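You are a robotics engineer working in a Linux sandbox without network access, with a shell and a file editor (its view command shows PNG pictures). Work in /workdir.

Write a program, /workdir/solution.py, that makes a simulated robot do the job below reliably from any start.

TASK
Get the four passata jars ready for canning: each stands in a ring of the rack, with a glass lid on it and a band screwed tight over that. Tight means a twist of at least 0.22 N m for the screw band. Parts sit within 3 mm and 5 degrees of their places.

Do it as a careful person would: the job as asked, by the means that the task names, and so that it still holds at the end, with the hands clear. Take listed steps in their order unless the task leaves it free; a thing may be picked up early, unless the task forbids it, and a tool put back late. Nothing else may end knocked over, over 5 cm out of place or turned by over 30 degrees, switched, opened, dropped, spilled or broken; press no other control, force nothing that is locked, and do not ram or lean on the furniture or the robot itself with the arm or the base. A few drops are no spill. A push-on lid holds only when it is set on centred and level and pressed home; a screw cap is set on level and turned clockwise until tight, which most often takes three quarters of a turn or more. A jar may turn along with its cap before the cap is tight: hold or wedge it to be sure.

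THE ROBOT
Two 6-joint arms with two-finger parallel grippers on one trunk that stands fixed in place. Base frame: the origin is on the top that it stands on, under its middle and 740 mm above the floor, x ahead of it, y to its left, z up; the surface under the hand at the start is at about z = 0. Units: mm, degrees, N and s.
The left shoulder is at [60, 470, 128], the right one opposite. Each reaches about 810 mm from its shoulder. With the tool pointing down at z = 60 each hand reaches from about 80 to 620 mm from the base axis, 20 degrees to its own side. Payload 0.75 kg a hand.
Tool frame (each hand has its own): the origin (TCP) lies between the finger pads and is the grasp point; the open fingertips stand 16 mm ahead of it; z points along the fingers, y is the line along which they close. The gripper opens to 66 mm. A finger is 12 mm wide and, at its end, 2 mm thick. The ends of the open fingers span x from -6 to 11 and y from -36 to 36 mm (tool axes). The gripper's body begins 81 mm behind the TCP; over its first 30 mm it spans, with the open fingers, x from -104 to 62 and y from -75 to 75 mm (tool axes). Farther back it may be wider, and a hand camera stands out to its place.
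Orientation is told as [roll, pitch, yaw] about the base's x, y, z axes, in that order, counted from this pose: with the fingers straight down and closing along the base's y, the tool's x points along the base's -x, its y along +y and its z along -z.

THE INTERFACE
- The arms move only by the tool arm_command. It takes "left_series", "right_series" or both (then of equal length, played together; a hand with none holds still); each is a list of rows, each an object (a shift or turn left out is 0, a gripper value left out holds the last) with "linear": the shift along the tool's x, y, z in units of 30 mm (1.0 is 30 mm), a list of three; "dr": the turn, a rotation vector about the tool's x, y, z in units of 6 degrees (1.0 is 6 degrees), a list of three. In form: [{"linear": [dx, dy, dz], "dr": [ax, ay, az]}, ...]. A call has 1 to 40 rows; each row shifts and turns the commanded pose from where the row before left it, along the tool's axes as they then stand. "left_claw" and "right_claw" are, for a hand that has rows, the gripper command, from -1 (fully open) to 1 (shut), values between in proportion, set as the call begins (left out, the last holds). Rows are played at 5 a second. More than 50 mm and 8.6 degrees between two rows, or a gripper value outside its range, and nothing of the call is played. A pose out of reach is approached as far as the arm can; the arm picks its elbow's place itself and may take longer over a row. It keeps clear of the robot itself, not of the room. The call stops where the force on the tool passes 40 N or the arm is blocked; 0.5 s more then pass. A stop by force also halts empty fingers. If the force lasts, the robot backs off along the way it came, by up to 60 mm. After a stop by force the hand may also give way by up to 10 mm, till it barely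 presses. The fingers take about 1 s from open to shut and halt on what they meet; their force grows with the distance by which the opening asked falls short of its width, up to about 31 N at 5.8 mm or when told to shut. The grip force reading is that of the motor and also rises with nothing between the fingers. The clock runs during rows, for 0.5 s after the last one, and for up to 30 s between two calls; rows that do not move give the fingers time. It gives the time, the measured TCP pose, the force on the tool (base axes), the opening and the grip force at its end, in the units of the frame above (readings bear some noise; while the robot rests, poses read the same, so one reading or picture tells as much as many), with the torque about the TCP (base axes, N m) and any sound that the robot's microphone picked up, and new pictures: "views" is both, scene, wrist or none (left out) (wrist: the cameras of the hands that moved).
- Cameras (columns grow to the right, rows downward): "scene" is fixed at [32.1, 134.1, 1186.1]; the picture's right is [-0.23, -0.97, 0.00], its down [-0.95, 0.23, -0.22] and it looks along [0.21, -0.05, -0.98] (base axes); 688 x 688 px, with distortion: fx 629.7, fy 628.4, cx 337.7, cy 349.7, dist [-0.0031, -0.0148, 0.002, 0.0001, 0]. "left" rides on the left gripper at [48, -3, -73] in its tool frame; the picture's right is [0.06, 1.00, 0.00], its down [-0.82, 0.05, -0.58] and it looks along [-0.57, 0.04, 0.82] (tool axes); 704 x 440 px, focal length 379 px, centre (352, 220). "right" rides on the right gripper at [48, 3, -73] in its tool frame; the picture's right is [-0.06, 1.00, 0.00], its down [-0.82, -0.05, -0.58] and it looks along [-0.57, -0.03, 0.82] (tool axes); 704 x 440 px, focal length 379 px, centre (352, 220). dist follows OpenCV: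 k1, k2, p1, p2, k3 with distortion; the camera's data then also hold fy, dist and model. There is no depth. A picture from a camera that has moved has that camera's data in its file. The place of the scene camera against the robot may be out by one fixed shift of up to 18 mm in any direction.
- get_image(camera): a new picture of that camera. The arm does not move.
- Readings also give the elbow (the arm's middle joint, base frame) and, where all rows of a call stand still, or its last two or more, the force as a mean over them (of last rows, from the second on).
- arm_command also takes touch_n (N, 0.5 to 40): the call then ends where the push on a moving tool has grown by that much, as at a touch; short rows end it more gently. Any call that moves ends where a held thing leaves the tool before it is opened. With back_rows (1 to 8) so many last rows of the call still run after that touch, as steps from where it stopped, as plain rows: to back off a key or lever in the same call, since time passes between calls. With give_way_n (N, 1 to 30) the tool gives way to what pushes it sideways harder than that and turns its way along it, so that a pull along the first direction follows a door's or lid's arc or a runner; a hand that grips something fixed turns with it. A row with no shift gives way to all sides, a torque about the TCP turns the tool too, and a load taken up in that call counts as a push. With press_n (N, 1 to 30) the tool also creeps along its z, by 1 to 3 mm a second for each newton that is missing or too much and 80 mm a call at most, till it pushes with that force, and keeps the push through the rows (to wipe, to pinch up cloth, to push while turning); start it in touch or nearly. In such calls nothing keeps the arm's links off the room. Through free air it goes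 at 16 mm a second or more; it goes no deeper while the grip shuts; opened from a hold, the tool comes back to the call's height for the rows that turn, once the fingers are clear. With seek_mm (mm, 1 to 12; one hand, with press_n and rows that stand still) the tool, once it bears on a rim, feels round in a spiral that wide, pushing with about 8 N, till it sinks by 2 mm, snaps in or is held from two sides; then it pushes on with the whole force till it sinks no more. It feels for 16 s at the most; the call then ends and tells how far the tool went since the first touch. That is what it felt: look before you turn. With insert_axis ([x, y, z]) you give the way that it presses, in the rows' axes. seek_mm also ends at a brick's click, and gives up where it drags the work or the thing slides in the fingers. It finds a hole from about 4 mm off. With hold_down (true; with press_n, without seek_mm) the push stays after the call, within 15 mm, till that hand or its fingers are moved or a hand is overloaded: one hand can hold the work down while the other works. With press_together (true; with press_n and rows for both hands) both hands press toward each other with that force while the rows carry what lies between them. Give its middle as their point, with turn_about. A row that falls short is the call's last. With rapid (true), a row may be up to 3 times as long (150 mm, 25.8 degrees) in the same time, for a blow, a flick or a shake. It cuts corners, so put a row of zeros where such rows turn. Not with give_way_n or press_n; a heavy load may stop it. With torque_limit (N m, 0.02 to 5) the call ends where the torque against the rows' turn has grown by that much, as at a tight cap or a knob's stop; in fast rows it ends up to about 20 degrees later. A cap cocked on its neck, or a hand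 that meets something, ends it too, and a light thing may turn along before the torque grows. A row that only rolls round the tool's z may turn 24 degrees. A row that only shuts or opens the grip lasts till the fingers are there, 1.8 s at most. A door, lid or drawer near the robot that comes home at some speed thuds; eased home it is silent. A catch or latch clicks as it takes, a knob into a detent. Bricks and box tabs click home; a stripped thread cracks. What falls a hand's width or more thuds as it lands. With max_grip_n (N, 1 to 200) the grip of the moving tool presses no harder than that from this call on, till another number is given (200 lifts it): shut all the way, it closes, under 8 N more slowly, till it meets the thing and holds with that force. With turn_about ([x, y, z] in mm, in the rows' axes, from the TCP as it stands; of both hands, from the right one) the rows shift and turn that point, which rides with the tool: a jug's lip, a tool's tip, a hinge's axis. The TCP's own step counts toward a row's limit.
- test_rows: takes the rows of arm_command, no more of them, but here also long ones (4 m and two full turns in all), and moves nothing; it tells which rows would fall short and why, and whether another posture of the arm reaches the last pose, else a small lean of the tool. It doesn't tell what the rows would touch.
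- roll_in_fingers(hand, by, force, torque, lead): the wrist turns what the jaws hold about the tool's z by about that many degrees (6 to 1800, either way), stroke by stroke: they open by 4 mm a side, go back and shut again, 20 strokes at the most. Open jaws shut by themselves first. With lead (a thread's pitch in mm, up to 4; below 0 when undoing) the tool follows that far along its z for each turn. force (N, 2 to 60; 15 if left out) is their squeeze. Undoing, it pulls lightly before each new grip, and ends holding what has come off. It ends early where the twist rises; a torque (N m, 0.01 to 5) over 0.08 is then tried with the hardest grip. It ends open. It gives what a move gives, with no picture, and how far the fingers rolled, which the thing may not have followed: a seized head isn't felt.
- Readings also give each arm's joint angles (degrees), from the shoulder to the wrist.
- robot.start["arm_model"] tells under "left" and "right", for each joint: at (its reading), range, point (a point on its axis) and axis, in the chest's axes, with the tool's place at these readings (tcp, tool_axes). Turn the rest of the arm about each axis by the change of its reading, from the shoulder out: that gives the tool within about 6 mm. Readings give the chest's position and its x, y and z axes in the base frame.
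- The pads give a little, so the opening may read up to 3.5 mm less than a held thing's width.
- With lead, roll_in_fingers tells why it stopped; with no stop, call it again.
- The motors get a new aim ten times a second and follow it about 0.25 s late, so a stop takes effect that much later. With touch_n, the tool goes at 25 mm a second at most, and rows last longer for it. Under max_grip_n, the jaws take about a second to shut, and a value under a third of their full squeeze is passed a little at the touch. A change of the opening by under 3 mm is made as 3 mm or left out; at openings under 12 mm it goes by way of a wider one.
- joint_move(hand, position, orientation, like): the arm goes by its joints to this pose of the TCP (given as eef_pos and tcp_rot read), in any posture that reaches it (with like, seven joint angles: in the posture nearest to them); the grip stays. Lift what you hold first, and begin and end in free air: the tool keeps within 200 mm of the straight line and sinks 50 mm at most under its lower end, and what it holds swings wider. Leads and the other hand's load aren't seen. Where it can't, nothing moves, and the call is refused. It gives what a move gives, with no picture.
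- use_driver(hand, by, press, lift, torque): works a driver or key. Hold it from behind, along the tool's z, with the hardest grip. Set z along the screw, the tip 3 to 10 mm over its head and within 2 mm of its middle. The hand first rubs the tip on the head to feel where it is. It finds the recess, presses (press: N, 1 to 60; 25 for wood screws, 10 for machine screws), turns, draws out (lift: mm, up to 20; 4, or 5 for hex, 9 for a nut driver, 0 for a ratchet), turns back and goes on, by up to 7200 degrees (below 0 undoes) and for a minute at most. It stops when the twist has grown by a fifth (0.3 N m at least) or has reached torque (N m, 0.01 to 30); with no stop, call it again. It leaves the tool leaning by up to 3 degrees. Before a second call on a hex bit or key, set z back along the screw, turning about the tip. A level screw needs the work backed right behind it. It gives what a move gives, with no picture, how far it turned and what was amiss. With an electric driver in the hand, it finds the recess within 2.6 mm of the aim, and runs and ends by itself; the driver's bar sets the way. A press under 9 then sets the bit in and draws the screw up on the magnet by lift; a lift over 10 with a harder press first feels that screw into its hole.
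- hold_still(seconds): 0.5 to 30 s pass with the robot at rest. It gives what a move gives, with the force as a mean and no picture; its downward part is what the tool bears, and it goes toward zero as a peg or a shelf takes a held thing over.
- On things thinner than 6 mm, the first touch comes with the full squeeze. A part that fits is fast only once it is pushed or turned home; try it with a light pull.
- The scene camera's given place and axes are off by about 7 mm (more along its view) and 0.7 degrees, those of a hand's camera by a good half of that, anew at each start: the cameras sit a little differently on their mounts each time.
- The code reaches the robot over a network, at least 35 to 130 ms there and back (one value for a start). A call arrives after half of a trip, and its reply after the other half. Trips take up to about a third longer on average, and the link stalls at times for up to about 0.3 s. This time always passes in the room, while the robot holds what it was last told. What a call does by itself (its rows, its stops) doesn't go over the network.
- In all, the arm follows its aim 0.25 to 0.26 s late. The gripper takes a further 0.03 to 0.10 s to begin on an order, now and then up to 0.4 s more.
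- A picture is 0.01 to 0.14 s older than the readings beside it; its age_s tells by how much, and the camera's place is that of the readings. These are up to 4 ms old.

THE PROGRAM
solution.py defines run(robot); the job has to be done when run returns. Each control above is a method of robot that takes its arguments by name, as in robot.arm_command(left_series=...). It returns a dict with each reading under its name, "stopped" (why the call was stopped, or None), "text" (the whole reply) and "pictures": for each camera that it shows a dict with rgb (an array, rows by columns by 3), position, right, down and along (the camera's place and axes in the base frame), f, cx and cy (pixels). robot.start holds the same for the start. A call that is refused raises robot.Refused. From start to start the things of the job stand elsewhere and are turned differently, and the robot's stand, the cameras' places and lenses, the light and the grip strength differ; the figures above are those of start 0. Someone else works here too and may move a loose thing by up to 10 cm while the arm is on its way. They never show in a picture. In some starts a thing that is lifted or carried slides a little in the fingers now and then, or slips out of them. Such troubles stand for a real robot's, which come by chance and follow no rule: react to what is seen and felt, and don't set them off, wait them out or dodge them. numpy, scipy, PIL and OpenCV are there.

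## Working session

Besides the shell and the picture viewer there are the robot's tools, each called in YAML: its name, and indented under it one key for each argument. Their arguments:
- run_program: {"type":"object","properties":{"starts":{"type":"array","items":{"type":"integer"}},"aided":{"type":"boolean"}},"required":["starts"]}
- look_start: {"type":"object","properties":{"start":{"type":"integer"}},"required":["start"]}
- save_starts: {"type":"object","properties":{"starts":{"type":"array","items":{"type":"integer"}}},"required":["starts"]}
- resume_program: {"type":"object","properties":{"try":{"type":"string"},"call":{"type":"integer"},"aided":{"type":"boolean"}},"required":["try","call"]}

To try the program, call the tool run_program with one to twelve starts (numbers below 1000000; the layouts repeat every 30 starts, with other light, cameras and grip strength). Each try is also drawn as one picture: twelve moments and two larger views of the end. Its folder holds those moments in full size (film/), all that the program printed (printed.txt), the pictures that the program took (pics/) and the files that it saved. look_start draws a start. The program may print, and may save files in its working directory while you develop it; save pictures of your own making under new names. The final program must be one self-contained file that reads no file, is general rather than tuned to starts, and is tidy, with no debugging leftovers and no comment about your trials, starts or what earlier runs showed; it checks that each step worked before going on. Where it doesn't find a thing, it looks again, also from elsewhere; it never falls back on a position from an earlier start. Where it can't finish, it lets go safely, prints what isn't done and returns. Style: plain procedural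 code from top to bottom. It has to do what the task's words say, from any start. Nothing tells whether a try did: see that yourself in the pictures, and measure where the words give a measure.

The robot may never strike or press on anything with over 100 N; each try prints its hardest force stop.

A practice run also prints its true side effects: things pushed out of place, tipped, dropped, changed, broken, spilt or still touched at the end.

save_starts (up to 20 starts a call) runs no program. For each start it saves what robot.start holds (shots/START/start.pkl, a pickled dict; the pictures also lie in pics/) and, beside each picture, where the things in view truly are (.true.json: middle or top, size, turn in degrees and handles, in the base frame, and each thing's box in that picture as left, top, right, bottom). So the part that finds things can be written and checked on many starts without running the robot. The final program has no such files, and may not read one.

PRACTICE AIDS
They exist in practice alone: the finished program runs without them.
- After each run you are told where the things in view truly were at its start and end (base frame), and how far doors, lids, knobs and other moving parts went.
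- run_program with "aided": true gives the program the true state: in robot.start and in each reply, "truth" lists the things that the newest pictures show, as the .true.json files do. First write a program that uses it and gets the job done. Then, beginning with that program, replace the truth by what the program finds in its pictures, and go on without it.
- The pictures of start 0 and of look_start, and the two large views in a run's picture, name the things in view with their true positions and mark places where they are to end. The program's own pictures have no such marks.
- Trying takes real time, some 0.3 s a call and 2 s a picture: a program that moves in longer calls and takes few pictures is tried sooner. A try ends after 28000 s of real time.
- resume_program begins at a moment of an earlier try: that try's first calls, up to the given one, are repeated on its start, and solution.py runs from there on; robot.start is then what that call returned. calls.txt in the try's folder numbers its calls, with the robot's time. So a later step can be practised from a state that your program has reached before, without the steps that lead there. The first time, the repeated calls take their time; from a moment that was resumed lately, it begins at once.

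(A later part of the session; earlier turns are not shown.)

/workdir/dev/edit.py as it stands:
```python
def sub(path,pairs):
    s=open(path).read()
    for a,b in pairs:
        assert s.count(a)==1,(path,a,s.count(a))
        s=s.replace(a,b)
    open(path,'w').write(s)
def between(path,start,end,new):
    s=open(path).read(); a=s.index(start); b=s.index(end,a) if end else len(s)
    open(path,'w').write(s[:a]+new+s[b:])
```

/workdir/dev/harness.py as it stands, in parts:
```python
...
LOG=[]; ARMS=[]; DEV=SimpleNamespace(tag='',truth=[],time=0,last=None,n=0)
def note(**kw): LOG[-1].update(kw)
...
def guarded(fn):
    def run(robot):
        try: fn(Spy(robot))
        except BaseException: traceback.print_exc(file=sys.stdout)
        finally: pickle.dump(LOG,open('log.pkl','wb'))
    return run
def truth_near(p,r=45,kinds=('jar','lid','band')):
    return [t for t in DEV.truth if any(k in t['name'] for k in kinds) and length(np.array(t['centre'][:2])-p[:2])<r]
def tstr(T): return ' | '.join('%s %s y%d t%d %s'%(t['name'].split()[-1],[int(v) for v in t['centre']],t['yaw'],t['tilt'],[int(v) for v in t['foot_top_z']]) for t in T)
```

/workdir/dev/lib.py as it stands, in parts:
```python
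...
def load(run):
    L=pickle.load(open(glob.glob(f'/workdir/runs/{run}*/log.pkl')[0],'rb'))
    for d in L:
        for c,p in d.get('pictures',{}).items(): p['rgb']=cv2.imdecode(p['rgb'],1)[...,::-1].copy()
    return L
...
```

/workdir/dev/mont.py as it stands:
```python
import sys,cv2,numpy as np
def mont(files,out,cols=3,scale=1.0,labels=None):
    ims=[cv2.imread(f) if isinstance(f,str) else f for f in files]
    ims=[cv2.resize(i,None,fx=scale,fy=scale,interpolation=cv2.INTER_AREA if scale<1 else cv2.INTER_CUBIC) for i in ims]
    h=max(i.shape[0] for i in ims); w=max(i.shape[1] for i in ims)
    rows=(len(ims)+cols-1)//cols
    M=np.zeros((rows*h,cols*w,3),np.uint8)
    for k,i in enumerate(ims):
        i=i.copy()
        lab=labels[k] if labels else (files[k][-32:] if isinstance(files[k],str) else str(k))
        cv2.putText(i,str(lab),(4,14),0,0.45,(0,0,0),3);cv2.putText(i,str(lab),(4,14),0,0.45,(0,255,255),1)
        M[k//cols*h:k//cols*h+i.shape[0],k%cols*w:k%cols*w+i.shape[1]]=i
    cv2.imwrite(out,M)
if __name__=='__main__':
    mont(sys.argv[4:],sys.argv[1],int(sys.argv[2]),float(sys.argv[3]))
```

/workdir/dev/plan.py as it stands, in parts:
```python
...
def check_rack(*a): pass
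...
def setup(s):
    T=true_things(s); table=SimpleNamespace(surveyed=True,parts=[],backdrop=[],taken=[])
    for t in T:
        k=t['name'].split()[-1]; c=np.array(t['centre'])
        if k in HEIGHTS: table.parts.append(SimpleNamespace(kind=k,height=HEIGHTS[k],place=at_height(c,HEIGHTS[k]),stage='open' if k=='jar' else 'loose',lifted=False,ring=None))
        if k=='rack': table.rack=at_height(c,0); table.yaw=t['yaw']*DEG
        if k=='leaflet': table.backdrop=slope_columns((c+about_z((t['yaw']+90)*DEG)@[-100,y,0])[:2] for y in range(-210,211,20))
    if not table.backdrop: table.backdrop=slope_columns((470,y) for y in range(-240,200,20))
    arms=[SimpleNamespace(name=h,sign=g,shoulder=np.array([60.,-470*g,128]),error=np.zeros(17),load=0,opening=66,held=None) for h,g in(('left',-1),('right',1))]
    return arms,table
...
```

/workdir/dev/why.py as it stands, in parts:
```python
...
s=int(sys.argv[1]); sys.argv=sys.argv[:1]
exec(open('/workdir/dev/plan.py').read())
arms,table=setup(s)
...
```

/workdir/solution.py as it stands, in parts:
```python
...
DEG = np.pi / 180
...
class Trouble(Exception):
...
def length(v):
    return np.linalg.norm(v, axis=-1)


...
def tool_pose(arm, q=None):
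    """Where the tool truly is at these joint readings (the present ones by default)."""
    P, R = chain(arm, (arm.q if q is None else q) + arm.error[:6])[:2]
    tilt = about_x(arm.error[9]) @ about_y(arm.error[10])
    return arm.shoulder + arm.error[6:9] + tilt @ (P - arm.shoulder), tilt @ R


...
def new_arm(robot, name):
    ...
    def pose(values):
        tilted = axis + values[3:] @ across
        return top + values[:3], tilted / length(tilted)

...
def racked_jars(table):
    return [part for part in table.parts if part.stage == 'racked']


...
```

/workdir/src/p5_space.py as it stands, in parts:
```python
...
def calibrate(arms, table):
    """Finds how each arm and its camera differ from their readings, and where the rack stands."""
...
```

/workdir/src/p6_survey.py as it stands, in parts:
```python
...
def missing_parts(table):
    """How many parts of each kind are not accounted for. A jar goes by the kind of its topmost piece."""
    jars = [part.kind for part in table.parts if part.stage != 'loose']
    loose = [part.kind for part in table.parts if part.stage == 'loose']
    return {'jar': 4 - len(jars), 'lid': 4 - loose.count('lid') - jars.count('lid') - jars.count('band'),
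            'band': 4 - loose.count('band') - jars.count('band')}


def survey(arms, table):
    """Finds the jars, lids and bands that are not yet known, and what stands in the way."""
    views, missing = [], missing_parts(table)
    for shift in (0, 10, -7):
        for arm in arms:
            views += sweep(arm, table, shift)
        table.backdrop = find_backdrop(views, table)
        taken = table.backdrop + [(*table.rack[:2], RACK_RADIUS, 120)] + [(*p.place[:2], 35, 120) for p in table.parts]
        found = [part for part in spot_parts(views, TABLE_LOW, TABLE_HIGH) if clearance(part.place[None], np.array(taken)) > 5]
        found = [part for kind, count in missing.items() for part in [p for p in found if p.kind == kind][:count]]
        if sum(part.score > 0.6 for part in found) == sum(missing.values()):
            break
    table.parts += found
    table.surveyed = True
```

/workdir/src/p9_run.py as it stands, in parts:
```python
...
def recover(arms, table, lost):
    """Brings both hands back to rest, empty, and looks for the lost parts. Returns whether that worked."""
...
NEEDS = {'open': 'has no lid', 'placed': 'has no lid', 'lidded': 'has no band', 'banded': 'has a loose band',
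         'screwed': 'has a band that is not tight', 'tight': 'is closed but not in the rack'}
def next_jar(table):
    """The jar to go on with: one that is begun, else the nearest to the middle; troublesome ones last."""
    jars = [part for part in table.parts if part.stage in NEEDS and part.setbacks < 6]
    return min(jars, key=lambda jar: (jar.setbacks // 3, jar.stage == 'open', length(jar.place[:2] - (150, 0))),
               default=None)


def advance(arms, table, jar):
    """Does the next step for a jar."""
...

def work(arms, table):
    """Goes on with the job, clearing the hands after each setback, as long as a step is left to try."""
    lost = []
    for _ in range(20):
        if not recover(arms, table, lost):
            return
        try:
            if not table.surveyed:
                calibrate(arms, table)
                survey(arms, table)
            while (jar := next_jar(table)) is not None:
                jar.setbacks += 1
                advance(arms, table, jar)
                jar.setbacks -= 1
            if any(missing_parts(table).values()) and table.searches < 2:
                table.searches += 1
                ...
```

```bash
cd /workdir; python3 - <<'EOF'
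import sys; sys.path.insert(0,'dev')
from edit import *
between('src/p9_run.py',"def work(",None,'''def work(arms, table):
    """Does every step that can be done with the known parts, and ends with a look at the rack."""
    while (jar := next_jar(table)) is not None:
        jar.setbacks += 1
        advance(arms, table, jar)
        jar.setbacks -= 1
    check_rack(arms, table)


def report(table):
    print('%d of 4 jars stand closed in the rack.' % len(racked_jars(table)))
    for part in table.parts:
        if part.stage in NEEDS:
            print('Not done: a jar', NEEDS[part.stage])
    for kind, count in missing_parts(table).items():
        if count > 0:
            print('Not done: %d of the %ss could not be found' % (count, kind))


def run(robot):
    arms = [new_arm(robot, name) for name in ('left', 'right')]
    table = SimpleNamespace(surveys=0, parts=[], backdrop=[], taken=[], rack=None, yaw=0.0)
    lost = []
    for _ in range(40):
        if not recover(arms, table, lost):
            break
        try:
            if table.surveys == 0:
                calibrate(arms, table)
            if next_jar(table) is None and len(racked_jars(table)) < 4:
                if table.surveys == 3:
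                    break
                survey(arms, table)
            work(arms, table)
            if len(racked_jars(table)) == 4:
                break
        except (Trouble, robot.Refused) as trouble:
            print('Setback:', trouble.args[0])
            lost = list(trouble.args[1:])
    recover(arms, table, [])
    report(table)
''')
sub('src/p6_survey.py',[("""    table.parts += found
    table.surveyed = True
""","""    table.parts += found
    table.surveys += 1
    for part in table.parts:
        part.setbacks = 0
""")])
sub('src/p5_space.py',[("if not table.surveyed:","if table.surveys == 0:")])
sub('dev/plan.py',[("surveyed=True","surveys=1")])
EOF
cat > dev/tail.py <<'EOF'
def wrapf(name,after=None,before=None):
    f=globals()[name]
    def g(*a,**k):
        if before: before(*a,**k)
        r=f(*a,**k)
        if after: after(r,*a,**k)
        return r
    globals()[name]=g
def fm(x): return np.round(x,1).tolist()
def _m(r,v,p):
    note(kind=p.kind,place=p.place.copy())
    if r is None or r.share<0.85 or length(r.axis[:2])>2*DEG: print('   measure',DEV.n-1,p.kind,p.stage,fm(p.place),r and (fm(r.axis[:2]/DEG),float(round(r.share,2))))
wrapf('measure',_m)
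def _h0(a,v): DEV.h=(a.held.top,a.held.axis)
def _h(r,a,v):
    note(htop=a.held.top,haxis=a.held.axis)
    if a.held.top is DEV.h[0]: print('   hold unsure',DEV.n-1,a.held.part.kind)
    elif length(a.held.top-DEV.h[0])>2.5 or length(a.held.axis-DEV.h[1])>3*DEG: print('   hold',DEV.n-1,a.held.part.kind,fm(a.held.top-DEV.h[0]),'%.1f'%((a.held.axis-DEV.h[1])[0]/DEG))
wrapf('check_hold',_h,_h0)
def _l(r,a,top,R,rise):
    P,R=tool_pose(a); print('   lower',DEV.n-1,a.held.part.kind,'over %.1f lean %.1f'%(r[0],length(r[1])/DEG),'off',fm((R.T@(P+R@a.held.top-top))[:2]),'Fz',DEV.last[a.name+'_contact_force'][2])
wrapf('lower',_l)
wrapf('lift',lambda r,a,by:by==25 and print('   take',a.name[0],a.held.part.kind,'lean %.0f'%(-a.held.axis[0]/DEG),'gap',a.gap))
wrapf('follow_rack',lambda r,v,t:r or print('   rack unseen',DEV.n-1))
wrapf('find_again',lambda r,arms,t,p:print('   found again',p.kind,fm(p.place),any(q is p for q in t.parts),'t',DEV.time,tstr(truth_near(p.place))),lambda *a:setattr(DEV,'tag','find'))
wrapf('calibrate',None,lambda *a:setattr(DEV,'tag','cal'))
wrapf('survey',lambda r,a,table:print('t',DEV.time,*['%s%.1f'%(p.kind[0],p.score) for p in table.parts],len(table.backdrop)),lambda *a:setattr(DEV,'tag','survey'))
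wrapf('advance',lambda r,a,t,jar:print('t',DEV.time,'call',DEV.n,jar.stage,fm(jar.place)),lambda a,t,jar:setattr(DEV,'tag',jar.stage))
_tt=twist_tight
def twist_tight(arm):
    n=len(LOG); r=_tt(arm); print('   twist',r,[(d['right_ft_torque'][2],d['left_ft_torque'][2]) for d in LOG[n:]][-5:],len(LOG)-n,arm.gap); return r
run=guarded(run)
_print=print
def print(*a,**k):
    s=' '.join(map(str,a))
    with open('detail.txt','a') as f: f.write(s+'\n')
    if k or s.startswith(('Setback','While','Not done','  STOP','  REACH','  SOUND','   found')) or 'of 4' in s: _print(s[:150],**k)
EOF
cat > dev/pr.sh <<'EOF'
#!/bin/bash
cat runs/$1*/detail.txt | sed -E 's/ \(the readings are.*//; s/; the commanded pose.*//; s/'"'"'play'"'"', '"'"'follow'"'"', '"'"'follow'"'"', //; s/ \| lid [^|]*//' | cut -c1-${2:-150}
EOF
dev/build.sh dev < dev/tail.py; python3 - <<'EOF'
import ast,builtins,sys
src=open('/workdir/solution.py').read(); t=ast.parse(src)
g=set(dir(builtins))
for n in ast.walk(t):
    if isinstance(n,(ast.FunctionDef,ast.ClassDef)): g.add(n.name)
    if isinstance(n,ast.Name) and isinstance(n.ctx,ast.Store): g.add(n.id)
    if isinstance(n,ast.arg): g.add(n.arg)
    if isinstance(n,(ast.Import,ast.ImportFrom)): g|={a.asname or a.name for a in n.names}
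    if isinstance(n,ast.ExceptHandler) and n.name: g.add(n.name)
print({n.id for n in ast.walk(t) if isinstance(n,ast.Name) and n.id not in g})
EOF
```

```text
set()
```

run_program:
  starts: [45,49,47,50,42,37]
  aided: true

```text
start 45: the program ran to its end; ended at 3756 s after 1706 calls; force stops 0; side effects: none; picture: runs/021_start45/film.png
truly, at the start (base frame, mm): canning rack middle [214.0, 23.0, 31.0], turned -6.0 degrees; passata jar middle [-14.0, 327.0, 48.0], turned -58.0 degrees; glass lid middle [54.0, 189.0, 8.0], turned -29.0 degrees; passata jar middle [249.0, 261.0, 48.0], turned 119.0 degrees; glass lid middle [387.0, -205.0, 8.0], turned 148.0 degrees; passata jar middle [89.0, 284.0, 48.0], turned 135.0 degrees; glass lid middle [407.0, -70.0, 8.0], turned 110.0 degrees; passata jar middle [376.0, 220.0, 48.0], turned 67.0 degrees; glass lid middle [137.0, -289.0, 8.0], turned -80.0 degrees; screw band middle [286.0, -204.0, 11.0], turned -127.0 degrees; screw band middle [397.0, 126.0, 11.0], turned -59.0 degrees; screw band middle [382.0, 37.0, 11.0], turned 82.0 degrees; screw band middle [260.0, -380.0, 11.0], turned -29.0 degrees; canner load leaflet middle [561.0, 43.0, 133.0], turned -89.0 degrees
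truly, at the end (base frame, mm): canning rack middle [214.0, 23.0, 31.0], turned -6.0 degrees; passata jar middle [282.0, -209.0, 28.0], turned 97.0 degrees; glass lid middle [234.0, -214.0, 29.0], turned 98.0 degrees; passata jar middle [107.0, -194.0, 28.0], turned -165.0 degrees; glass lid middle [255.0, -26.0, 102.0], turned -166.0 degrees; passata jar middle [254.0, -27.0, 54.0], turned 138.0 degrees; glass lid middle [165.0, -17.0, 102.0], turned 48.0 degrees; passata jar middle [165.0, -17.0, 54.0], turned 98.0 degrees; screw band middle [119.0, -237.0, 29.0], turned -165.0 degrees; screw band middle [238.0, -215.0, 29.0], turned -82.0 degrees; screw band middle [165.0, -17.0, 98.0], turned -169.0 degrees; screw band middle [254.0, -27.0, 98.0], turned -157.0 degrees; canner pot middle [545.0, 535.0, 80.0], turned -90.0 degrees
  STOP t 744.6 call 352 ['play', 'follow', 'follow', 'move', 'lift', 'g'] stopped in row 10 (right hand): the held thing left the tool; the commanded 
Setback: the right arm was stopped: stopped in row 10 (right hand): the held thing left the tool; the commanded pose is now the measured one
   found again band [97.2, -121.2, 103.0] False t 1035.2 
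Setback: something lies on the spot
While clearing the hands: something lies on the spot
While clearing the hands: something lies on the spot
While clearing the hands: something lies on the spot
While clearing the hands: something lies on the spot
  STOP t 1466.3 call 711 ['play', 'follow', 'follow', 'move', 'lift', 'g'] stopped in row 8 (right hand): the held thing left the tool; the commanded 
Setback: the right arm was stopped: stopped in row 8 (right hand): the held thing left the tool; the commanded pose is now the measured one
   found again band [238.2, -157.9, 103.0] True t 1501.8 lid [232, -160, 96] y-141 t0 [88, 104] | jar [232, -161, 48] y162 t0 [0, 95] | band [232, -16
  STOP t 2456.8 call 1172 ['play', 'follow', 'follow', 'move', 'travel', 'go_to'] stopped in row 7 (right hand): the held thing left the tool; the com
Setback: the right arm was stopped: stopped in row 7 (right hand): the held thing left the tool; the commanded pose is now the measured one
   found again band [349.8, -95.0, 103.0] False t 2726.3 
Setback: there is no spot to work on a jar
Setback: there is no spot to work on a jar
Setback: there is no spot to work on a jar
Setback: there is no spot to work on a jar
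Setback: there is no spot to work on a jar
Setback: there is no spot to work on a jar
Setback: there is no spot to work on a jar
Setback: there is no spot to work on a jar
Setback: there is no spot to work on a jar
Setback: there is no spot to work on a jar
Setback: there is no spot to work on a jar
Setback: there is no spot to work on a jar
2 of 4 jars stand closed in the rack.
Not done: a jar has no lid
Not done: 1 of the jars could not be found
Not done: 1 of the lids could not be found
Not done: 2 of the bands could not be found

start 49: the program ran to its end; ended at 1909 s after 905 calls; force stops 0; side effects: none; picture: runs/021_start49/film.png
truly, at the start (base frame, mm): canning rack middle [388.0, 79.0, 31.0], turned 90.0 degrees; passata jar middle [222.0, 133.0, 48.0], turned 96.0 degrees; glass lid middle [202.0, 270.0, 8.0], turned 154.0 degrees; passata jar middle [272.0, 361.0, 48.0], turned -162.0 degrees; glass lid middle [320.0, -104.0, 8.0], turned 131.0 degrees; passata jar middle [128.0, 172.0, 48.0], turned -82.0 degrees; glass lid middle [142.0, 63.0, 8.0], turned 97.0 degrees; passata jar middle [392.0, 431.0, 48.0], turned 88.0 degrees; glass lid middle [177.0, -397.0, 8.0], turned 170.0 degrees; screw band middle [498.0, -213.0, 11.0], turned 37.0 degrees; screw band middle [263.0, -406.0, 11.0], turned -153.0 degrees; screw band middle [80.0, -149.0, 11.0], turned 13.0 degrees; screw band middle [552.0, -366.0, 11.0], turned -82.0 degrees; canner load leaflet middle [617.0, 94.0, 133.0], turned -91.0 degrees
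truly, at the end (base frame, mm): canning rack middle [389.0, 78.0, 31.0], turned 90.0 degrees; passata jar middle [435.0, 31.0, 54.0], turned 166.0 degrees; glass lid middle [436.0, 125.0, 102.0], turned -109.0 degrees; passata jar middle [435.0, 125.0, 54.0], turned -95.0 degrees; glass lid middle [342.0, 34.0, 102.0], turned -120.0 degrees; passata jar middle [342.0, 33.0, 54.0], turned 3.0 degrees; glass lid middle [435.0, 32.0, 102.0], turned 179.0 degrees; passata jar middle [342.0, 124.0, 54.0], turned 119.0 degrees; glass lid middle [342.0, 124.0, 102.0], turned -40.0 degrees; screw band middle [342.0, 33.0, 98.0], turned 4.0 degrees; screw band middle [435.0, 125.0, 98.0], turned 178.0 degrees; screw band middle [435.0, 31.0, 98.0], turned -111.0 degrees; screw band middle [342.0, 124.0, 98.0], turned -98.0 degrees; canner pot middle [595.0, 535.0, 80.0], turned -90.0 degrees
4 of 4 jars stand closed in the rack.

start 47: the program ran to its end; ended at 2028 s after 1001 calls; force stops 0; side effects: none; picture: runs/021_start47/film.png
truly, at the start (base frame, mm): canning rack middle [323.0, -15.0, 31.0], turned -3.0 degrees; passata jar middle [251.0, 186.0, 48.0], turned -20.0 degrees; glass lid middle [459.0, -185.0, 8.0], turned 78.0 degrees; passata jar middle [152.0, 301.0, 48.0], turned 3.0 degrees; glass lid middle [337.0, -282.0, 8.0], turned -104.0 degrees; passata jar middle [334.0, 184.0, 48.0], turned -89.0 degrees; glass lid middle [250.0, -441.0, 8.0], turned -51.0 degrees; passata jar middle [314.0, 376.0, 48.0], turned 57.0 degrees; glass lid middle [90.0, -104.0, 8.0], turned -71.0 degrees; screw band middle [534.0, -320.0, 11.0], turned -29.0 degrees; screw band middle [379.0, -196.0, 11.0], turned 80.0 degrees; screw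 band middle [259.0, -193.0, 11.0], turned 28.0 degrees; screw band middle [456.0, -459.0, 11.0], turned 81.0 degrees; canner load leaflet middle [615.0, 26.0, 133.0], turned -93.0 degrees
truly, at the end (base frame, mm): canning rack middle [323.0, -15.0, 31.0], turned -3.0 degrees; passata jar middle [372.0, 28.0, 54.0], turned 35.0 degrees; glass lid middle [279.0, 32.0, 102.0], turned 71.0 degrees; passata jar middle [279.0, 33.0, 54.0], turned 75.0 degrees; glass lid middle [367.0, -64.0, 102.0], turned -22.0 degrees; passata jar middle [367.0, -63.0, 54.0], turned -83.0 degrees; glass lid middle [276.0, -58.0, 102.0], turned 66.0 degrees; passata jar middle [276.0, -58.0, 54.0], turned 46.0 degrees; glass lid middle [372.0, 29.0, 102.0], turned 27.0 degrees; screw band middle [279.0, 33.0, 98.0], turned -58.0 degrees; screw band middle [367.0, -63.0, 98.0], turned -3.0 degrees; screw band middle [372.0, 28.0, 98.0], turned -43.0 degrees; screw band middle [276.0, -58.0, 98.0], turned 1.0 degrees; canner pot middle [595.0, 435.0, 80.0], turned -90.0 degrees
Setback: a lid does not go on its jar
   found again jar [161.8, -2.3, 95.0] True t 478.6 jar [158, -7, 48] y-58 t0 [0, 95]
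4 of 4 jars stand closed in the rack.

start 50: the program ran to its end; ended at 1620 s after 765 calls; force stops 0; side effects: passata lid3 is still touched; picture: runs/021_start50/film.png
truly, at the start (base frame, mm): canning rack middle [224.0, 114.0, 31.0], turned 86.0 degrees; passata jar middle [103.0, 327.0, 48.0], turned -82.0 degrees; glass lid middle [295.0, -130.0, 8.0], turned -160.0 degrees; passata jar middle [426.0, 255.0, 48.0], turned -136.0 degrees; glass lid middle [278.0, -326.0, 8.0], turned -9.0 degrees; passata jar middle [443.0, 91.0, 48.0], turned 26.0 degrees; glass lid middle [185.0, -441.0, 8.0], turned 98.0 degrees; passata jar middle [255.0, 387.0, 48.0], turned -20.0 degrees; glass lid middle [456.0, -101.0, 8.0], turned -180.0 degrees; screw band middle [275.0, -48.0, 11.0], turned -109.0 degrees; screw band middle [557.0, -186.0, 11.0], turned 158.0 degrees; screw band middle [306.0, -237.0, 11.0], turned -60.0 degrees; screw band middle [420.0, -7.0, 11.0], turned -166.0 degrees; canner load leaflet middle [611.0, 132.0, 133.0], turned -88.0 degrees
truly, at the end (base frame, mm): canning rack middle [224.0, 114.0, 31.0], turned 86.0 degrees; passata jar middle [175.0, 70.0, 54.0], turned -7.0 degrees; glass lid middle [267.0, 65.0, 102.0], turned -72.0 degrees; passata jar middle [274.0, 156.0, 54.0], turned -95.0 degrees; glass lid middle [174.0, 71.0, 102.0], turned 119.0 degrees; passata jar middle [267.0, 64.0, 54.0], turned 72.0 degrees; glass lid middle [188.0, -440.0, 46.0], turned 93.0 degrees; passata jar middle [144.0, -49.0, 48.0], turned -77.0 degrees; glass lid middle [274.0, 156.0, 102.0], turned 5.0 degrees; screw band middle [267.0, 64.0, 98.0], turned 117.0 degrees; screw band middle [557.0, -186.0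, 11.0], turned 158.0 degrees; screw band middle [175.0, 70.0, 98.0], turned -129.0 degrees; screw band middle [274.0, 156.0, 98.0], turned 125.0 degrees; canner pot middle [595.0, 535.0, 80.0], turned -90.0 degrees
Setback: the right arm cannot reach [145. -44. 164.]
  REACH t 1592.2 call 736 ['follow', 'move', 'step_to', 'lower', 'g'] ["hed as far as the arm can: row 2 (row 2: the arm would meet the robot's body; 
While clearing the hands: the right arm was stopped: a pose was out of reach
While clearing the hands: it found no way there; nothing moved
While clearing the hands: it found no way there; nothing moved
While clearing the hands: it found no way there; nothing moved
While clearing the hands: it found no way there; nothing moved
While clearing the hands: it found no way there; nothing moved
While clearing the hands: it found no way there; nothing moved
While clearing the hands: it found no way there; nothing moved
While clearing the hands: it found no way there; nothing moved
While clearing the hands: it found no way there; nothing moved
While clearing the hands: it found no way there; nothing moved
While clearing the hands: it found no way there; nothing moved
3 of 4 jars stand closed in the rack.
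Not done: a jar has no lid

start 42: the program ran to its end; ended at 1907 s after 911 calls; force stops 0; side effects: none; picture: runs/021_start42/film.png
truly, at the start (base frame, mm): canning rack middle [258.0, 79.0, 31.0], turned 178.0 degrees; passata jar middle [409.0, 250.0, 48.0], turned -71.0 degrees; glass lid middle [281.0, -157.0, 8.0], turned 40.0 degrees; passata jar middle [66.0, 241.0, 48.0], turned 7.0 degrees; glass lid middle [220.0, -366.0, 8.0], turned -140.0 degrees; passata jar middle [274.0, 278.0, 48.0], turned -129.0 degrees; glass lid middle [233.0, -509.0, 8.0], turned -14.0 degrees; passata jar middle [376.0, 475.0, 48.0], turned -97.0 degrees; glass lid middle [365.0, -420.0, 8.0], turned 76.0 degrees; screw band middle [427.0, -196.0, 11.0], turned 67.0 degrees; screw band middle [142.0, -90.0, 11.0], turned -103.0 degrees; screw band middle [422.0, -311.0, 11.0], turned -120.0 degrees; screw band middle [128.0, -205.0, 11.0], turned 73.0 degrees; canner load leaflet middle [616.0, -31.0, 133.0], turned -87.0 degrees
truly, at the end (base frame, mm): canning rack middle [258.0, 79.0, 31.0], turned 178.0 degrees; passata jar middle [211.0, 34.0, 54.0], turned -21.0 degrees; glass lid middle [303.0, 31.0, 102.0], turned 126.0 degrees; passata jar middle [303.0, 31.0, 54.0], turned 112.0 degrees; glass lid middle [210.0, 34.0, 102.0], turned 4.0 degrees; passata jar middle [306.0, 123.0, 54.0], turned -83.0 degrees; glass lid middle [214.0, 126.0, 102.0], turned 175.0 degrees; passata jar middle [214.0, 125.0, 54.0], turned -80.0 degrees; glass lid middle [306.0, 123.0, 102.0], turned -119.0 degrees; screw band middle [306.0, 123.0, 98.0], turned 19.0 degrees; screw band middle [303.0, 31.0, 98.0], turned 157.0 degrees;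 screw band middle [214.0, 125.0, 98.0], turned -154.0 degrees; screw band middle [211.0, 34.0, 98.0], turned 17.0 degrees; canner pot middle [595.0, 485.0, 80.0], turned -90.0 degrees
Setback: a jar is not where it was
   found again jar [357.2, 311.7, 95.0] True t 691.4 jar [355, 312, 48] y-129 t0 [0, 95]
4 of 4 jars stand closed in the rack.

start 37: the program ran to its end; ended at 1932 s after 907 calls; force stops 0; side effects: none; picture: runs/021_start37/film.png
truly, at the start (base frame, mm): canning rack middle [295.0, 73.0, 31.0], turned -97.0 degrees; passata jar middle [96.0, 288.0, 48.0], turned -153.0 degrees; glass lid middle [386.0, -281.0, 8.0], turned 92.0 degrees; passata jar middle [192.0, 244.0, 48.0], turned 160.0 degrees; glass lid middle [280.0, -317.0, 8.0], turned -1.0 degrees; passata jar middle [228.0, 434.0, 48.0], turned 168.0 degrees; glass lid middle [347.0, -374.0, 8.0], turned -94.0 degrees; passata jar middle [291.0, 277.0, 48.0], turned -172.0 degrees; glass lid middle [112.0, -39.0, 8.0], turned -87.0 degrees; screw band middle [336.0, -184.0, 11.0], turned -167.0 degrees; screw band middle [267.0, -436.0, 11.0], turned 55.0 degrees; screw band middle [124.0, -186.0, 11.0], turned 54.0 degrees; screw band middle [373.0, -100.0, 11.0], turned 179.0 degrees; canner load leaflet middle [596.0, -31.0, 133.0], turned -93.0 degrees
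truly, at the end (base frame, mm): canning rack middle [295.0, 73.0, 31.0], turned -97.0 degrees; passata jar middle [244.0, 32.0, 54.0], turned -56.0 degrees; glass lid middle [347.0, 113.0, 102.0], turned -104.0 degrees; passata jar middle [334.0, 21.0, 54.0], turned -127.0 degrees; glass lid middle [245.0, 32.0, 102.0], turned 171.0 degrees; passata jar middle [255.0, 123.0, 54.0], turned -179.0 degrees; glass lid middle [256.0, 124.0, 102.0], turned 49.0 degrees; passata jar middle [347.0, 112.0, 54.0], turned -96.0 degrees; glass lid middle [335.0, 21.0, 102.0], turned 8.0 degrees; screw band middle [347.0, 112.0, 98.0], turned 143.0 degrees; screw band middle [255.0, 123.0, 98.0], turned 19.0 degrees; screw band middle [334.0, 21.0, 98.0], turned -46.0 degrees; screw band middle [244.0, 32.0, 98.0], turned 110.0 degrees; canner pot middle [595.0, 485.0, 80.0], turned -90.0 degrees
Setback: a lid is not where it was
   found again lid [118.0, -89.0, 16.0] True t 334.7 lid [119, -89, 8] y-88 t0 [0, 16]
4 of 4 jars stand closed in the rack.
```

```bash
cd /workdir; dev/pr.sh 021_start45 130 | head -75
```

```text
t 482.0 j13.8 j12.2 j4.4 j0.3 l29.3 l20.3 l16.1 l14.0 b20.4 b14.8 b13.8 b10.6 105
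   take l jar lean 16 gap 46.9
   lower 254 jar over 0.6 lean 0.0 off [-2.1, 0.5] Fz -3.3
t 540.1 call 258 placed [100.6, -127.0, 95.0]
   take r lid lean 0 gap 43.9
   lower 277 lid over 2.2 lean 0.2 off [-0.9, -0.1] Fz 11.5
t 586.0 call 283 lidded [99.1, -123.8, 104.4]
   take r band lean 0 gap 51.8
   lower 301 band over 0.3 lean 0.6 off [-4.8, -0.6] Fz 4.0
t 623.9 call 307 banded [97.7, -118.1, 109.6]
t 733.7 call 346 screwed [97.8, -121.1, 102.9]
  STOP t 744.6 call 352 ['move', 'lift', 'g'] stopped in row 10 (right hand): the held thing left the tool
Setback: the right arm was stopped: stopped in row 10 (right hand): the held thing left the tool
   found again band [97.2, -121.2, 103.0] False t 1035.2 
   take l jar lean 16 gap 46.2
   hold 518 jar [7.1, -0.2, -7.1] -2.8
   lower 518 jar over 56.8 lean 10.1 off [-26.9, -1.5] Fz 29.8
Setback: something lies on the spot
   hold 523 jar [0.5, -0.1, 0.8] 7.2
   hold 534 jar [0.0, 0.0, -2.5] -9.9
   lower 534 jar over 10.7 lean 8.8 off [-12.6, 0.8] Fz 24.9
While clearing the hands: something lies on the spot
   hold 549 jar [0.7, 0.1, -2.4] -6.6
   lower 549 jar over 10.8 lean 4.3 off [-12.5, -0.3] Fz 17.4
While clearing the hands: something lies on the spot
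   hold unsure 557 jar
   hold 564 jar [1.4, 0.0, -3.1] -3.7
   lower 564 jar over 10.4 lean 1.3 off [-9.2, -0.3] Fz 11.8
While clearing the hands: something lies on the spot
   hold unsure 568 jar
   hold unsure 579 jar
   lower 579 jar over 9.0 lean 3.0 off [-10.5, -0.4] Fz 12.3
While clearing the hands: something lies on the spot
   take r jar lean 16 gap 46.9
   lower 611 jar over 0.4 lean 1.4 off [-3.4, -0.3] Fz 5.1
t 1267.2 call 615 placed [236.9, -152.1, 95.0]
   take r lid lean 0 gap 44.6
   lower 635 lid over 2.8 lean 0.3 off [-0.7, -0.0] Fz 11.2
t 1306.1 call 641 lidded [235.5, -153.7, 104.4]
   take r band lean -0 gap 52.5
   measure 649 lid lidded [236.5, -155.7, 109.0] ([-4.7, -0.1], 0.76)
   hold 659 band [-0.8, -0.2, -1.4] 3.1
   lower 659 band over -3.3 lean 3.6 off [-3.5, 0.2] Fz 2.0
t 1344.8 call 665 banded [239.3, -152.1, 109.4]
t 1455.6 call 705 screwed [237.4, -155.6, 102.9]
  STOP t 1466.3 call 711 ['move', 'lift', 'g'] stopped in row 8 (right hand): the held thing left the tool
Setback: the right arm was stopped: stopped in row 8 (right hand): the held thing left the tool
   found again band [238.2, -157.9, 103.0] True t 1501.8 lid [232, -160, 96] y-141 t0 [88, 104] | jar [232, -161, 48] y162 t0 [0, 
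   twist True [(0.03, -0.07), (0.07, -0.07), (0.12, -0.07), (0.43, -0.38), (0.65, -0.64)] 9 51.5
   lower 770 band over -0.0 lean 0.7 off [1.1, 0.9] Fz 6.9
t 1603.4 call 774 tight [239.1, -160.2, 103.0]
   take r band lean 0 gap 53.1
   lower 800 band over 0.2 lean 0.3 off [-1.1, 0.8] Fz 0.9
t 1661.2 call 806 racked [261.0, -23.7, 109.6]
   take l jar lean 30 gap 46.9
   lower 829 jar over -0.0 lean 0.1 off [-0.9, -0.7] Fz -2.1
t 1714.1 call 833 placed [234.6, -156.2, 95.0]
   take r lid lean -0 gap 44.2
   lower 855 lid over 1.8 lean 0.2 off [-0.4, -0.0] Fz 9.1
t 1772.0 call 861 lidded [233.8, -156.4, 104.6]
   take r band lean -16 gap 52.1
   lower 880 band over 0.2 lean 0.2 off [-0.1, -0.1] Fz 10.1
t 1817.0 call 886 banded [233.4, -156.6, 109.8]
t 1925.4 call 924 screwed [232.1, -158.9, 102.8]
   twist True [(0.43, -0.4), (0.54, -0.47)] 2 52.8
   lower 957 band over 0.0 lean 0.9 off [1.3, -0.3] Fz 6.3
t 2004.1 call 961 tight [233.4, -158.4, 103.0]
   take r band lean 0 gap 52.5
   lower 989 band over -0.3 lean 0.3 off [-1.2, 0.5] Fz 5.4
t 2065.0 call 995 racked [169.8, -14.5, 109.0]
   take l jar lean 23 gap 46.9
   lower 1016 jar over 1.0 lean 0.1 off [-0.6, 1.2] Fz -2.5
t 2118.5 call 1020 placed [356.2, -94.6, 95.0]
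   take r lid lean 23 gap 44.2
   lower 1040 lid over 1.3 lean 0.5 off [-2.6, 0.4] Fz 5.7
```

```bash
cd /workdir; python3 dev/show.py 021_start45 c 345 354; python3 dev/show.py 021_start45 c 705 713;  python3 dev/show.py 021_start45 c 1164 1174
```

```text
345 r PIC look_at approach screw_down [  99.5 -113.5  153. ]  
346 r  travel go_to approach [ 100.9 -116.7  153.6] miss[-1.2  0.3  0.7] F[-0.3, -0.6, -1.3] g66.0
347 r PIC look_at approach tighten [ 100.9 -116.7  153.6]  
348 r  step_to grip tighten [  97.8 -120.6  123.4] miss[-0.3  0.6  0.1] F[0.3, -1.0, -0.3] g66.0
349 r PIC look_at grip tighten [  97.8 -120.6  123.4]  
350 r  step_to settle grip [  97.1 -123.1  101.2] miss[-0.  -1.   0.1] F[0.1, -1.1, 0.0] g66.0
351 r  set_fingers grip tighten [  97.1 -123.1  101.2]  F[-0.2, -1.5, 0.3] g53.1
352 r  lift tighten [  97.2 -121.2  155.5] miss[  0.2   1.8 -90.7] F[0.2, -0.4, -1.3] g18.5
353 l  set_fingers empty_hand recover [283.6 529.4 287.5]  F[0.3, -0.9, -0.4] g65.7
705 r  travel go_to approach [ 242.5 -152.7  153.2] miss[-0.6  0.8  0.3] F[0.4, -0.2, -0.1] g66.0
706 r PIC look_at approach tighten [ 242.5 -152.7  153.2]  
707 r  step_to grip tighten [ 239.9 -155.6  123. ] miss[2.3 0.  0.1] F[0.1, -0.1, -1.2] g66.0
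708 r PIC look_at grip tighten [ 239.9 -155.6  123. ]  
709 r  step_to settle grip [ 236.8 -155.6  100.7] miss[-0.   0.4  0. ] F[0.8, 0.8, -0.9] g66.0
710 r  set_fingers grip tighten [ 236.8 -155.6  100.7]  F[0.3, 0.4, 0.5] g52.1
711 r  lift tighten [ 237.2 -155.9  139. ] miss[   0.7    0.4 -107.2] F[-0.1, -0.7, -1.0] g4.0
712 l  set_fingers empty_hand recover [284.3 530.3 281.3]  F[-0.2, -0.1, -0.9] g65.3
1164 r PIC look_at approach take [ 344.4 -107.3  150.5]  
1165 r  step_to grip take [351.2 -96.6 123.1] miss[ 1.6 -0.   0.5] F[0.0, -1.4, -0.3] g65.7
1166 r PIC look_at grip take [351.2 -96.6 123.1]  
1167 r  step_to settle grip [354.5 -91.  104.8] miss[2.4 2.2 1.6] F[0.1, 1.8, 0.2] g65.7
1168 r  step_to settle grip [352.8 -92.9 102.3] miss[ 0.7  0.4 -1. ] F[1.1, 1.9, 0.6] g65.7
1169 r  step_to settle grip [351.2 -93.5 102.9] miss[-0.9 -0.2 -0.4] F[0.6, 0.6, -0.1] g65.7
1170 r  set_fingers grip take [351.2 -93.5 102.9]  F[0.3, 1.1, 0.8] g52.5
1171 r  lift take stand_in_ring [351.1 -94.8 123.4] miss[-0.8 -1.3 -4.5] F[1.5, 1.5, -4.4] g52.5
1172 r  travel go_to stand_in_ring [350.3 -95.3 232.2] miss[  81.  -160.4    3.5] F[-0.6, 0.3, -0.9] g0.0
1173 l  set_fingers empty_hand recover [282.2 529.5 280.4]  F[-0.1, -0.3, -0.1] g66.0
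```

```bash
cd /workdir; python3 - <<'EOF'
import sys; sys.path.insert(0,'dev')
from lib import *
L=pickle.load(open('runs/021_start45/log.pkl','rb'))
for n in (352,711,1172): print(L[n]['text'].split('\n')[-3:], [l for l in L[n]['text'].split('\n') if 'thud' in l or 'heard' in l], L[n].keys() if n==352 else '', L[n]['time']-L[n-1]['time'])
for a in (353,712,1173):
  for d in L[a:a+14]:
    if d['call']=='get_image': print(d['n'],[(t['name'].split()[-1],t['centre'],t['tilt']) for t in d['truth'] if t['tilt']>3]); break
EOF
python3 dev/show.py 021_start45 349 358 360 708 718 1179
```

```text
['chest position: [-0.0, 0.1, 128.1]', 'chest axes: [[1.0, 0.0, 0.0], [0.0, 1.0, 0.0], [0.0, 0.0, 1.0]]', 'stopped in row 10 (right hand): the held thing left the tool; the commanded pose is now the measured one'] [] dict_keys(['stopped', 'text', 'time', 'left_eef_pos', 'left_tcp_rot', 'left_contact_force', 'left_ft_torque', 'left_finger_gap', 'left_finger_force', 'left_joint angles', 'left_elbow', 'right_eef_pos', 'right_tcp_rot', 'right_contact_force', 'right_ft_torque', 'right_finger_gap', 'right_finger_force', 'right_joint angles', 'right_elbow', "right joints allow a turn about the tool's z of", 'chest position', 'chest axes', 'stopped in row 10 (right hand)', 'truth', 'pictures', 'call', 'n', 'kw', 'hand', 'tag', 'stack', 'arms', 'goal', 'q', 'lead', 'dq', 'tau']) 2.300000000000068
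['chest position: [-0.0, 0.1, 128.1]', 'chest axes: [[1.0, 0.0, 0.0], [0.0, 1.0, 0.0], [0.0, 0.0, 1.0]]', 'stopped in row 8 (right hand): the held thing left the tool; the commanded pose is now the measured one'] []  2.0
['chest position: [-0.0, 0.1, 128.1]', 'chest axes: [[1.0, 0.0, 0.0], [0.0, 1.0, 0.0], [0.0, 0.0, 1.0]]', 'stopped in row 7 (right hand): the held thing left the tool; the commanded pose is now the measured one'] []  1.800000000000182
360 [('jar', [107.0, -192.0, 28.0], 89), ('lid', [120.0, -239.0, 29.0], 89), ('band', [119.0, -235.0, 29.0], 89)]
719 [('jar', [107.0, -194.0, 28.0], 89), ('lid', [121.0, -240.0, 29.0], 89), ('band', [119.0, -237.0, 29.0], 89)]
1179 [('jar', [282.0, -209.0, 28.0], 89), ('lid', [234.0, -214.0, 29.0], 89), ('jar', [107.0, -194.0, 28.0], 89), ('lid', [121.0, -240.0, 29.0], 89), ('band', [119.0, -237.0, 29.0], 89), ('band', [238.0, -215.0, 29.0], 89)]
```

View /workdir/runs/021_start45/film.png

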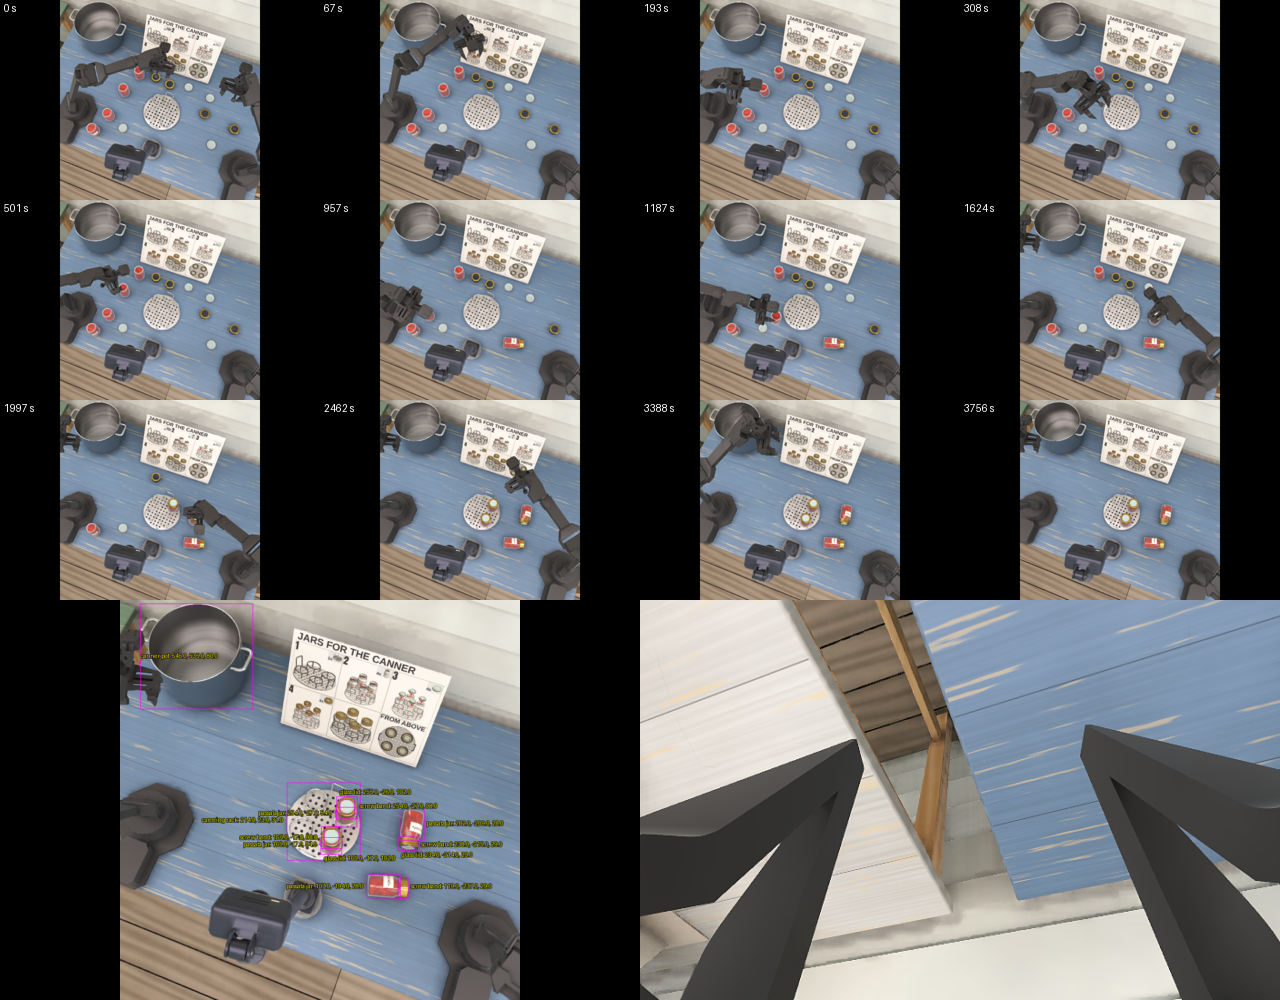

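```bash
cd /workdir; dev/pr.sh 021_start50 130 | tail -24 | head -12; python3 dev/show.py 021_start50 c 718 739; python3 - <<'EOF'
import sys; sys.path.insert(0,'dev')
from lib import *
L=pickle.load(open('runs/021_start50/log.pkl','rb'))
for n in (724,725,727,728,734,735,736): d=L[n]; print(n,d.get('right_joint angles'),d.get('htop'),d.get('haxis'),np.round(d['arms']['right']['error'][:6]/DEG,1))
print([l for l in L[736]['text'].split('\n') if 'reach' in l])
EOF
```

```text
   lower 713 jar over -0.1 lean 0.4 off [-1.6, -1.1] Fz 5.2
t 1546.2 call 717 placed [144.1, -51.7, 95.0]
   measure 719 lid loose [181.9, -443.5, 16.9] ([0.0, -0.0], 0.65)
   measure 721 lid loose [181.8, -443.3, 16.6] ([-0.2, -0.0], 0.72)
   take r lid lean -16 gap 44.5
   hold 726 lid [0.3, -0.1, 0.7] 14.6
Setback: the right arm cannot reach [145. -44. 164.]
   hold unsure 730 lid
   hold 734 lid [-3.1, -0.1, -0.6] -35.7
  REACH t 1592.2 call 736 ['follow', 'move', 'step_to', 'lower', 'g'] ["hed as far as the arm can: row 2 (row 2: the arm would mee
While clearing the hands: the right arm was stopped: a pose was out of reach
While clearing the hands: it found no way there; nothing moved
718 r  travel go_to approach [ 191.1 -441.7   65.2] miss[ 0.2  0.6 -0.5] F[-0.5, -0.5, 0.1] g65.5
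719 r PIC look_at approach put_on [ 191.1 -441.7   65.2]  
720 r  step_to grip put_on [ 187.8 -441.7   35.8] miss[ 0.5  0.7 -0.3] F[0.7, -0.7, -0.9] g65.5
721 r PIC look_at grip put_on [ 187.8 -441.7   35.8]  
722 r  step_to settle grip [ 185.6 -442.2   22.4] miss[-0.6  0.2 -0.6] F[0.2, -0.1, -1.4] g65.5
723 r  set_fingers grip put_on [ 185.6 -442.2   22.4]  F[0.3, 0.0, 0.5] g44.5
724 r  lift put_on [ 188.4 -442.2   48. ] miss[ 1.6 -0.1  0.1] F[0.1, -1.3, -5.1] g44.5
725 r  travel go_to look_past [230.9 -58.9 176.4] miss[ 1.3 -0.9  4.8] F[0.1, -1.1, -1.0] g44.5
726 r PIC look_past lay_on put_on [230.9 -58.9 176.4]  
727 l  set_fingers empty_hand recover [283.4 529.7 282.7]  F[-0.2, 0.2, -0.4] g65.9
728 r  set_fingers empty_hand recover [230.9 -58.9 176.4]  F[0.2, -0.4, -1.5] g44.5
729 r  travel go_to look_past [ 191.9 -353.4   78.3] miss[-0.1  0.7  0.3] F[-0.1, 0.8, -1.1] g44.5
730 r PIC look_past put_on_table put_back [ 191.9 -353.4   78.3]  
731 r  travel go_to put_on_table [ 190.9 -442.3   89.9] miss[ 1.9 -0.6  0.8] F[4.0, -0.9, 4.9] g44.1
732 r  lower put_on_table put_back [ 190.1 -442.5   86.6] miss[ 1.1 -0.9  1.5] F[2.0, -1.1, 3.9] g44.1
733 r  step_to lower put_on_table [ 190.4 -441.4   66.3] miss[1.4 0.2 0.2] F[0.2, -0.7, -1.3] g44.1
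734 r PIC lower put_on_table put_back [ 190.4 -441.4   66.3]  
735 r  step_to lower put_on_table [ 185.4 -442.2   63.8] miss[3.8 1.  2.3] F[3.3, -1.1, 1.7] g44.1
736 r  step_to lower put_on_table [ 185.2 -442.5   61.9] miss[3.6 0.7 7.3] F[4.1, -2.0, 2.1] g44.1
737 l  set_fingers empty_hand recover [283.8 529.6 282.4]  F[-0.4, 0.3, 0.4] g65.9
738 r  set_fingers empty_hand recover [ 185.2 -442.5   61.9]  F[4.3, -0.3, 1.5] g44.1
724 [13.1, -20.7, 0.0, 149.7, 0.1, 64.9, 1.0] None None [-0.4  0.3 -0.2 -0.   0.9 -0.3]
725 [69.0, 29.1, 0.0, 59.3, -2.8, 105.7, -10.0] None None [-0.4  0.3 -0.2 -0.   0.9 -0.3]
727 [69.0, 29.1, 0.0, 59.2, -2.8, 105.7, -10.0] None None [-0.4  0.3 -0.2 -0.   0.9 -0.3]
728 [69.0, 29.1, 0.0, 59.2, -2.8, 105.7, -10.0] None None [-0.4  0.3 -0.2 -0.   0.9 -0.3]
734 None [ 0.5  -0.17  7.57] [-0.1 -0.  -1. ] [-0.4  0.3 -0.2 -0.   0.9 -0.3]
735 [14.0, -42.2, 0.0, 157.5, -0.3, 59.6, 1.7] None None [-0.4  0.3 -0.2 -0.   0.9 -0.3]
736 [14.0, -41.3, 0.0, 157.4, -0.4, 59.4, 1.7] None None [-0.4  0.3 -0.2 -0.   0.9 -0.3]
["right hand out of reach, approached as far as the arm can: row 2 (row 2: the arm would meet the robot's body; short by 4.0 mm and 0.0 degrees)"]
```

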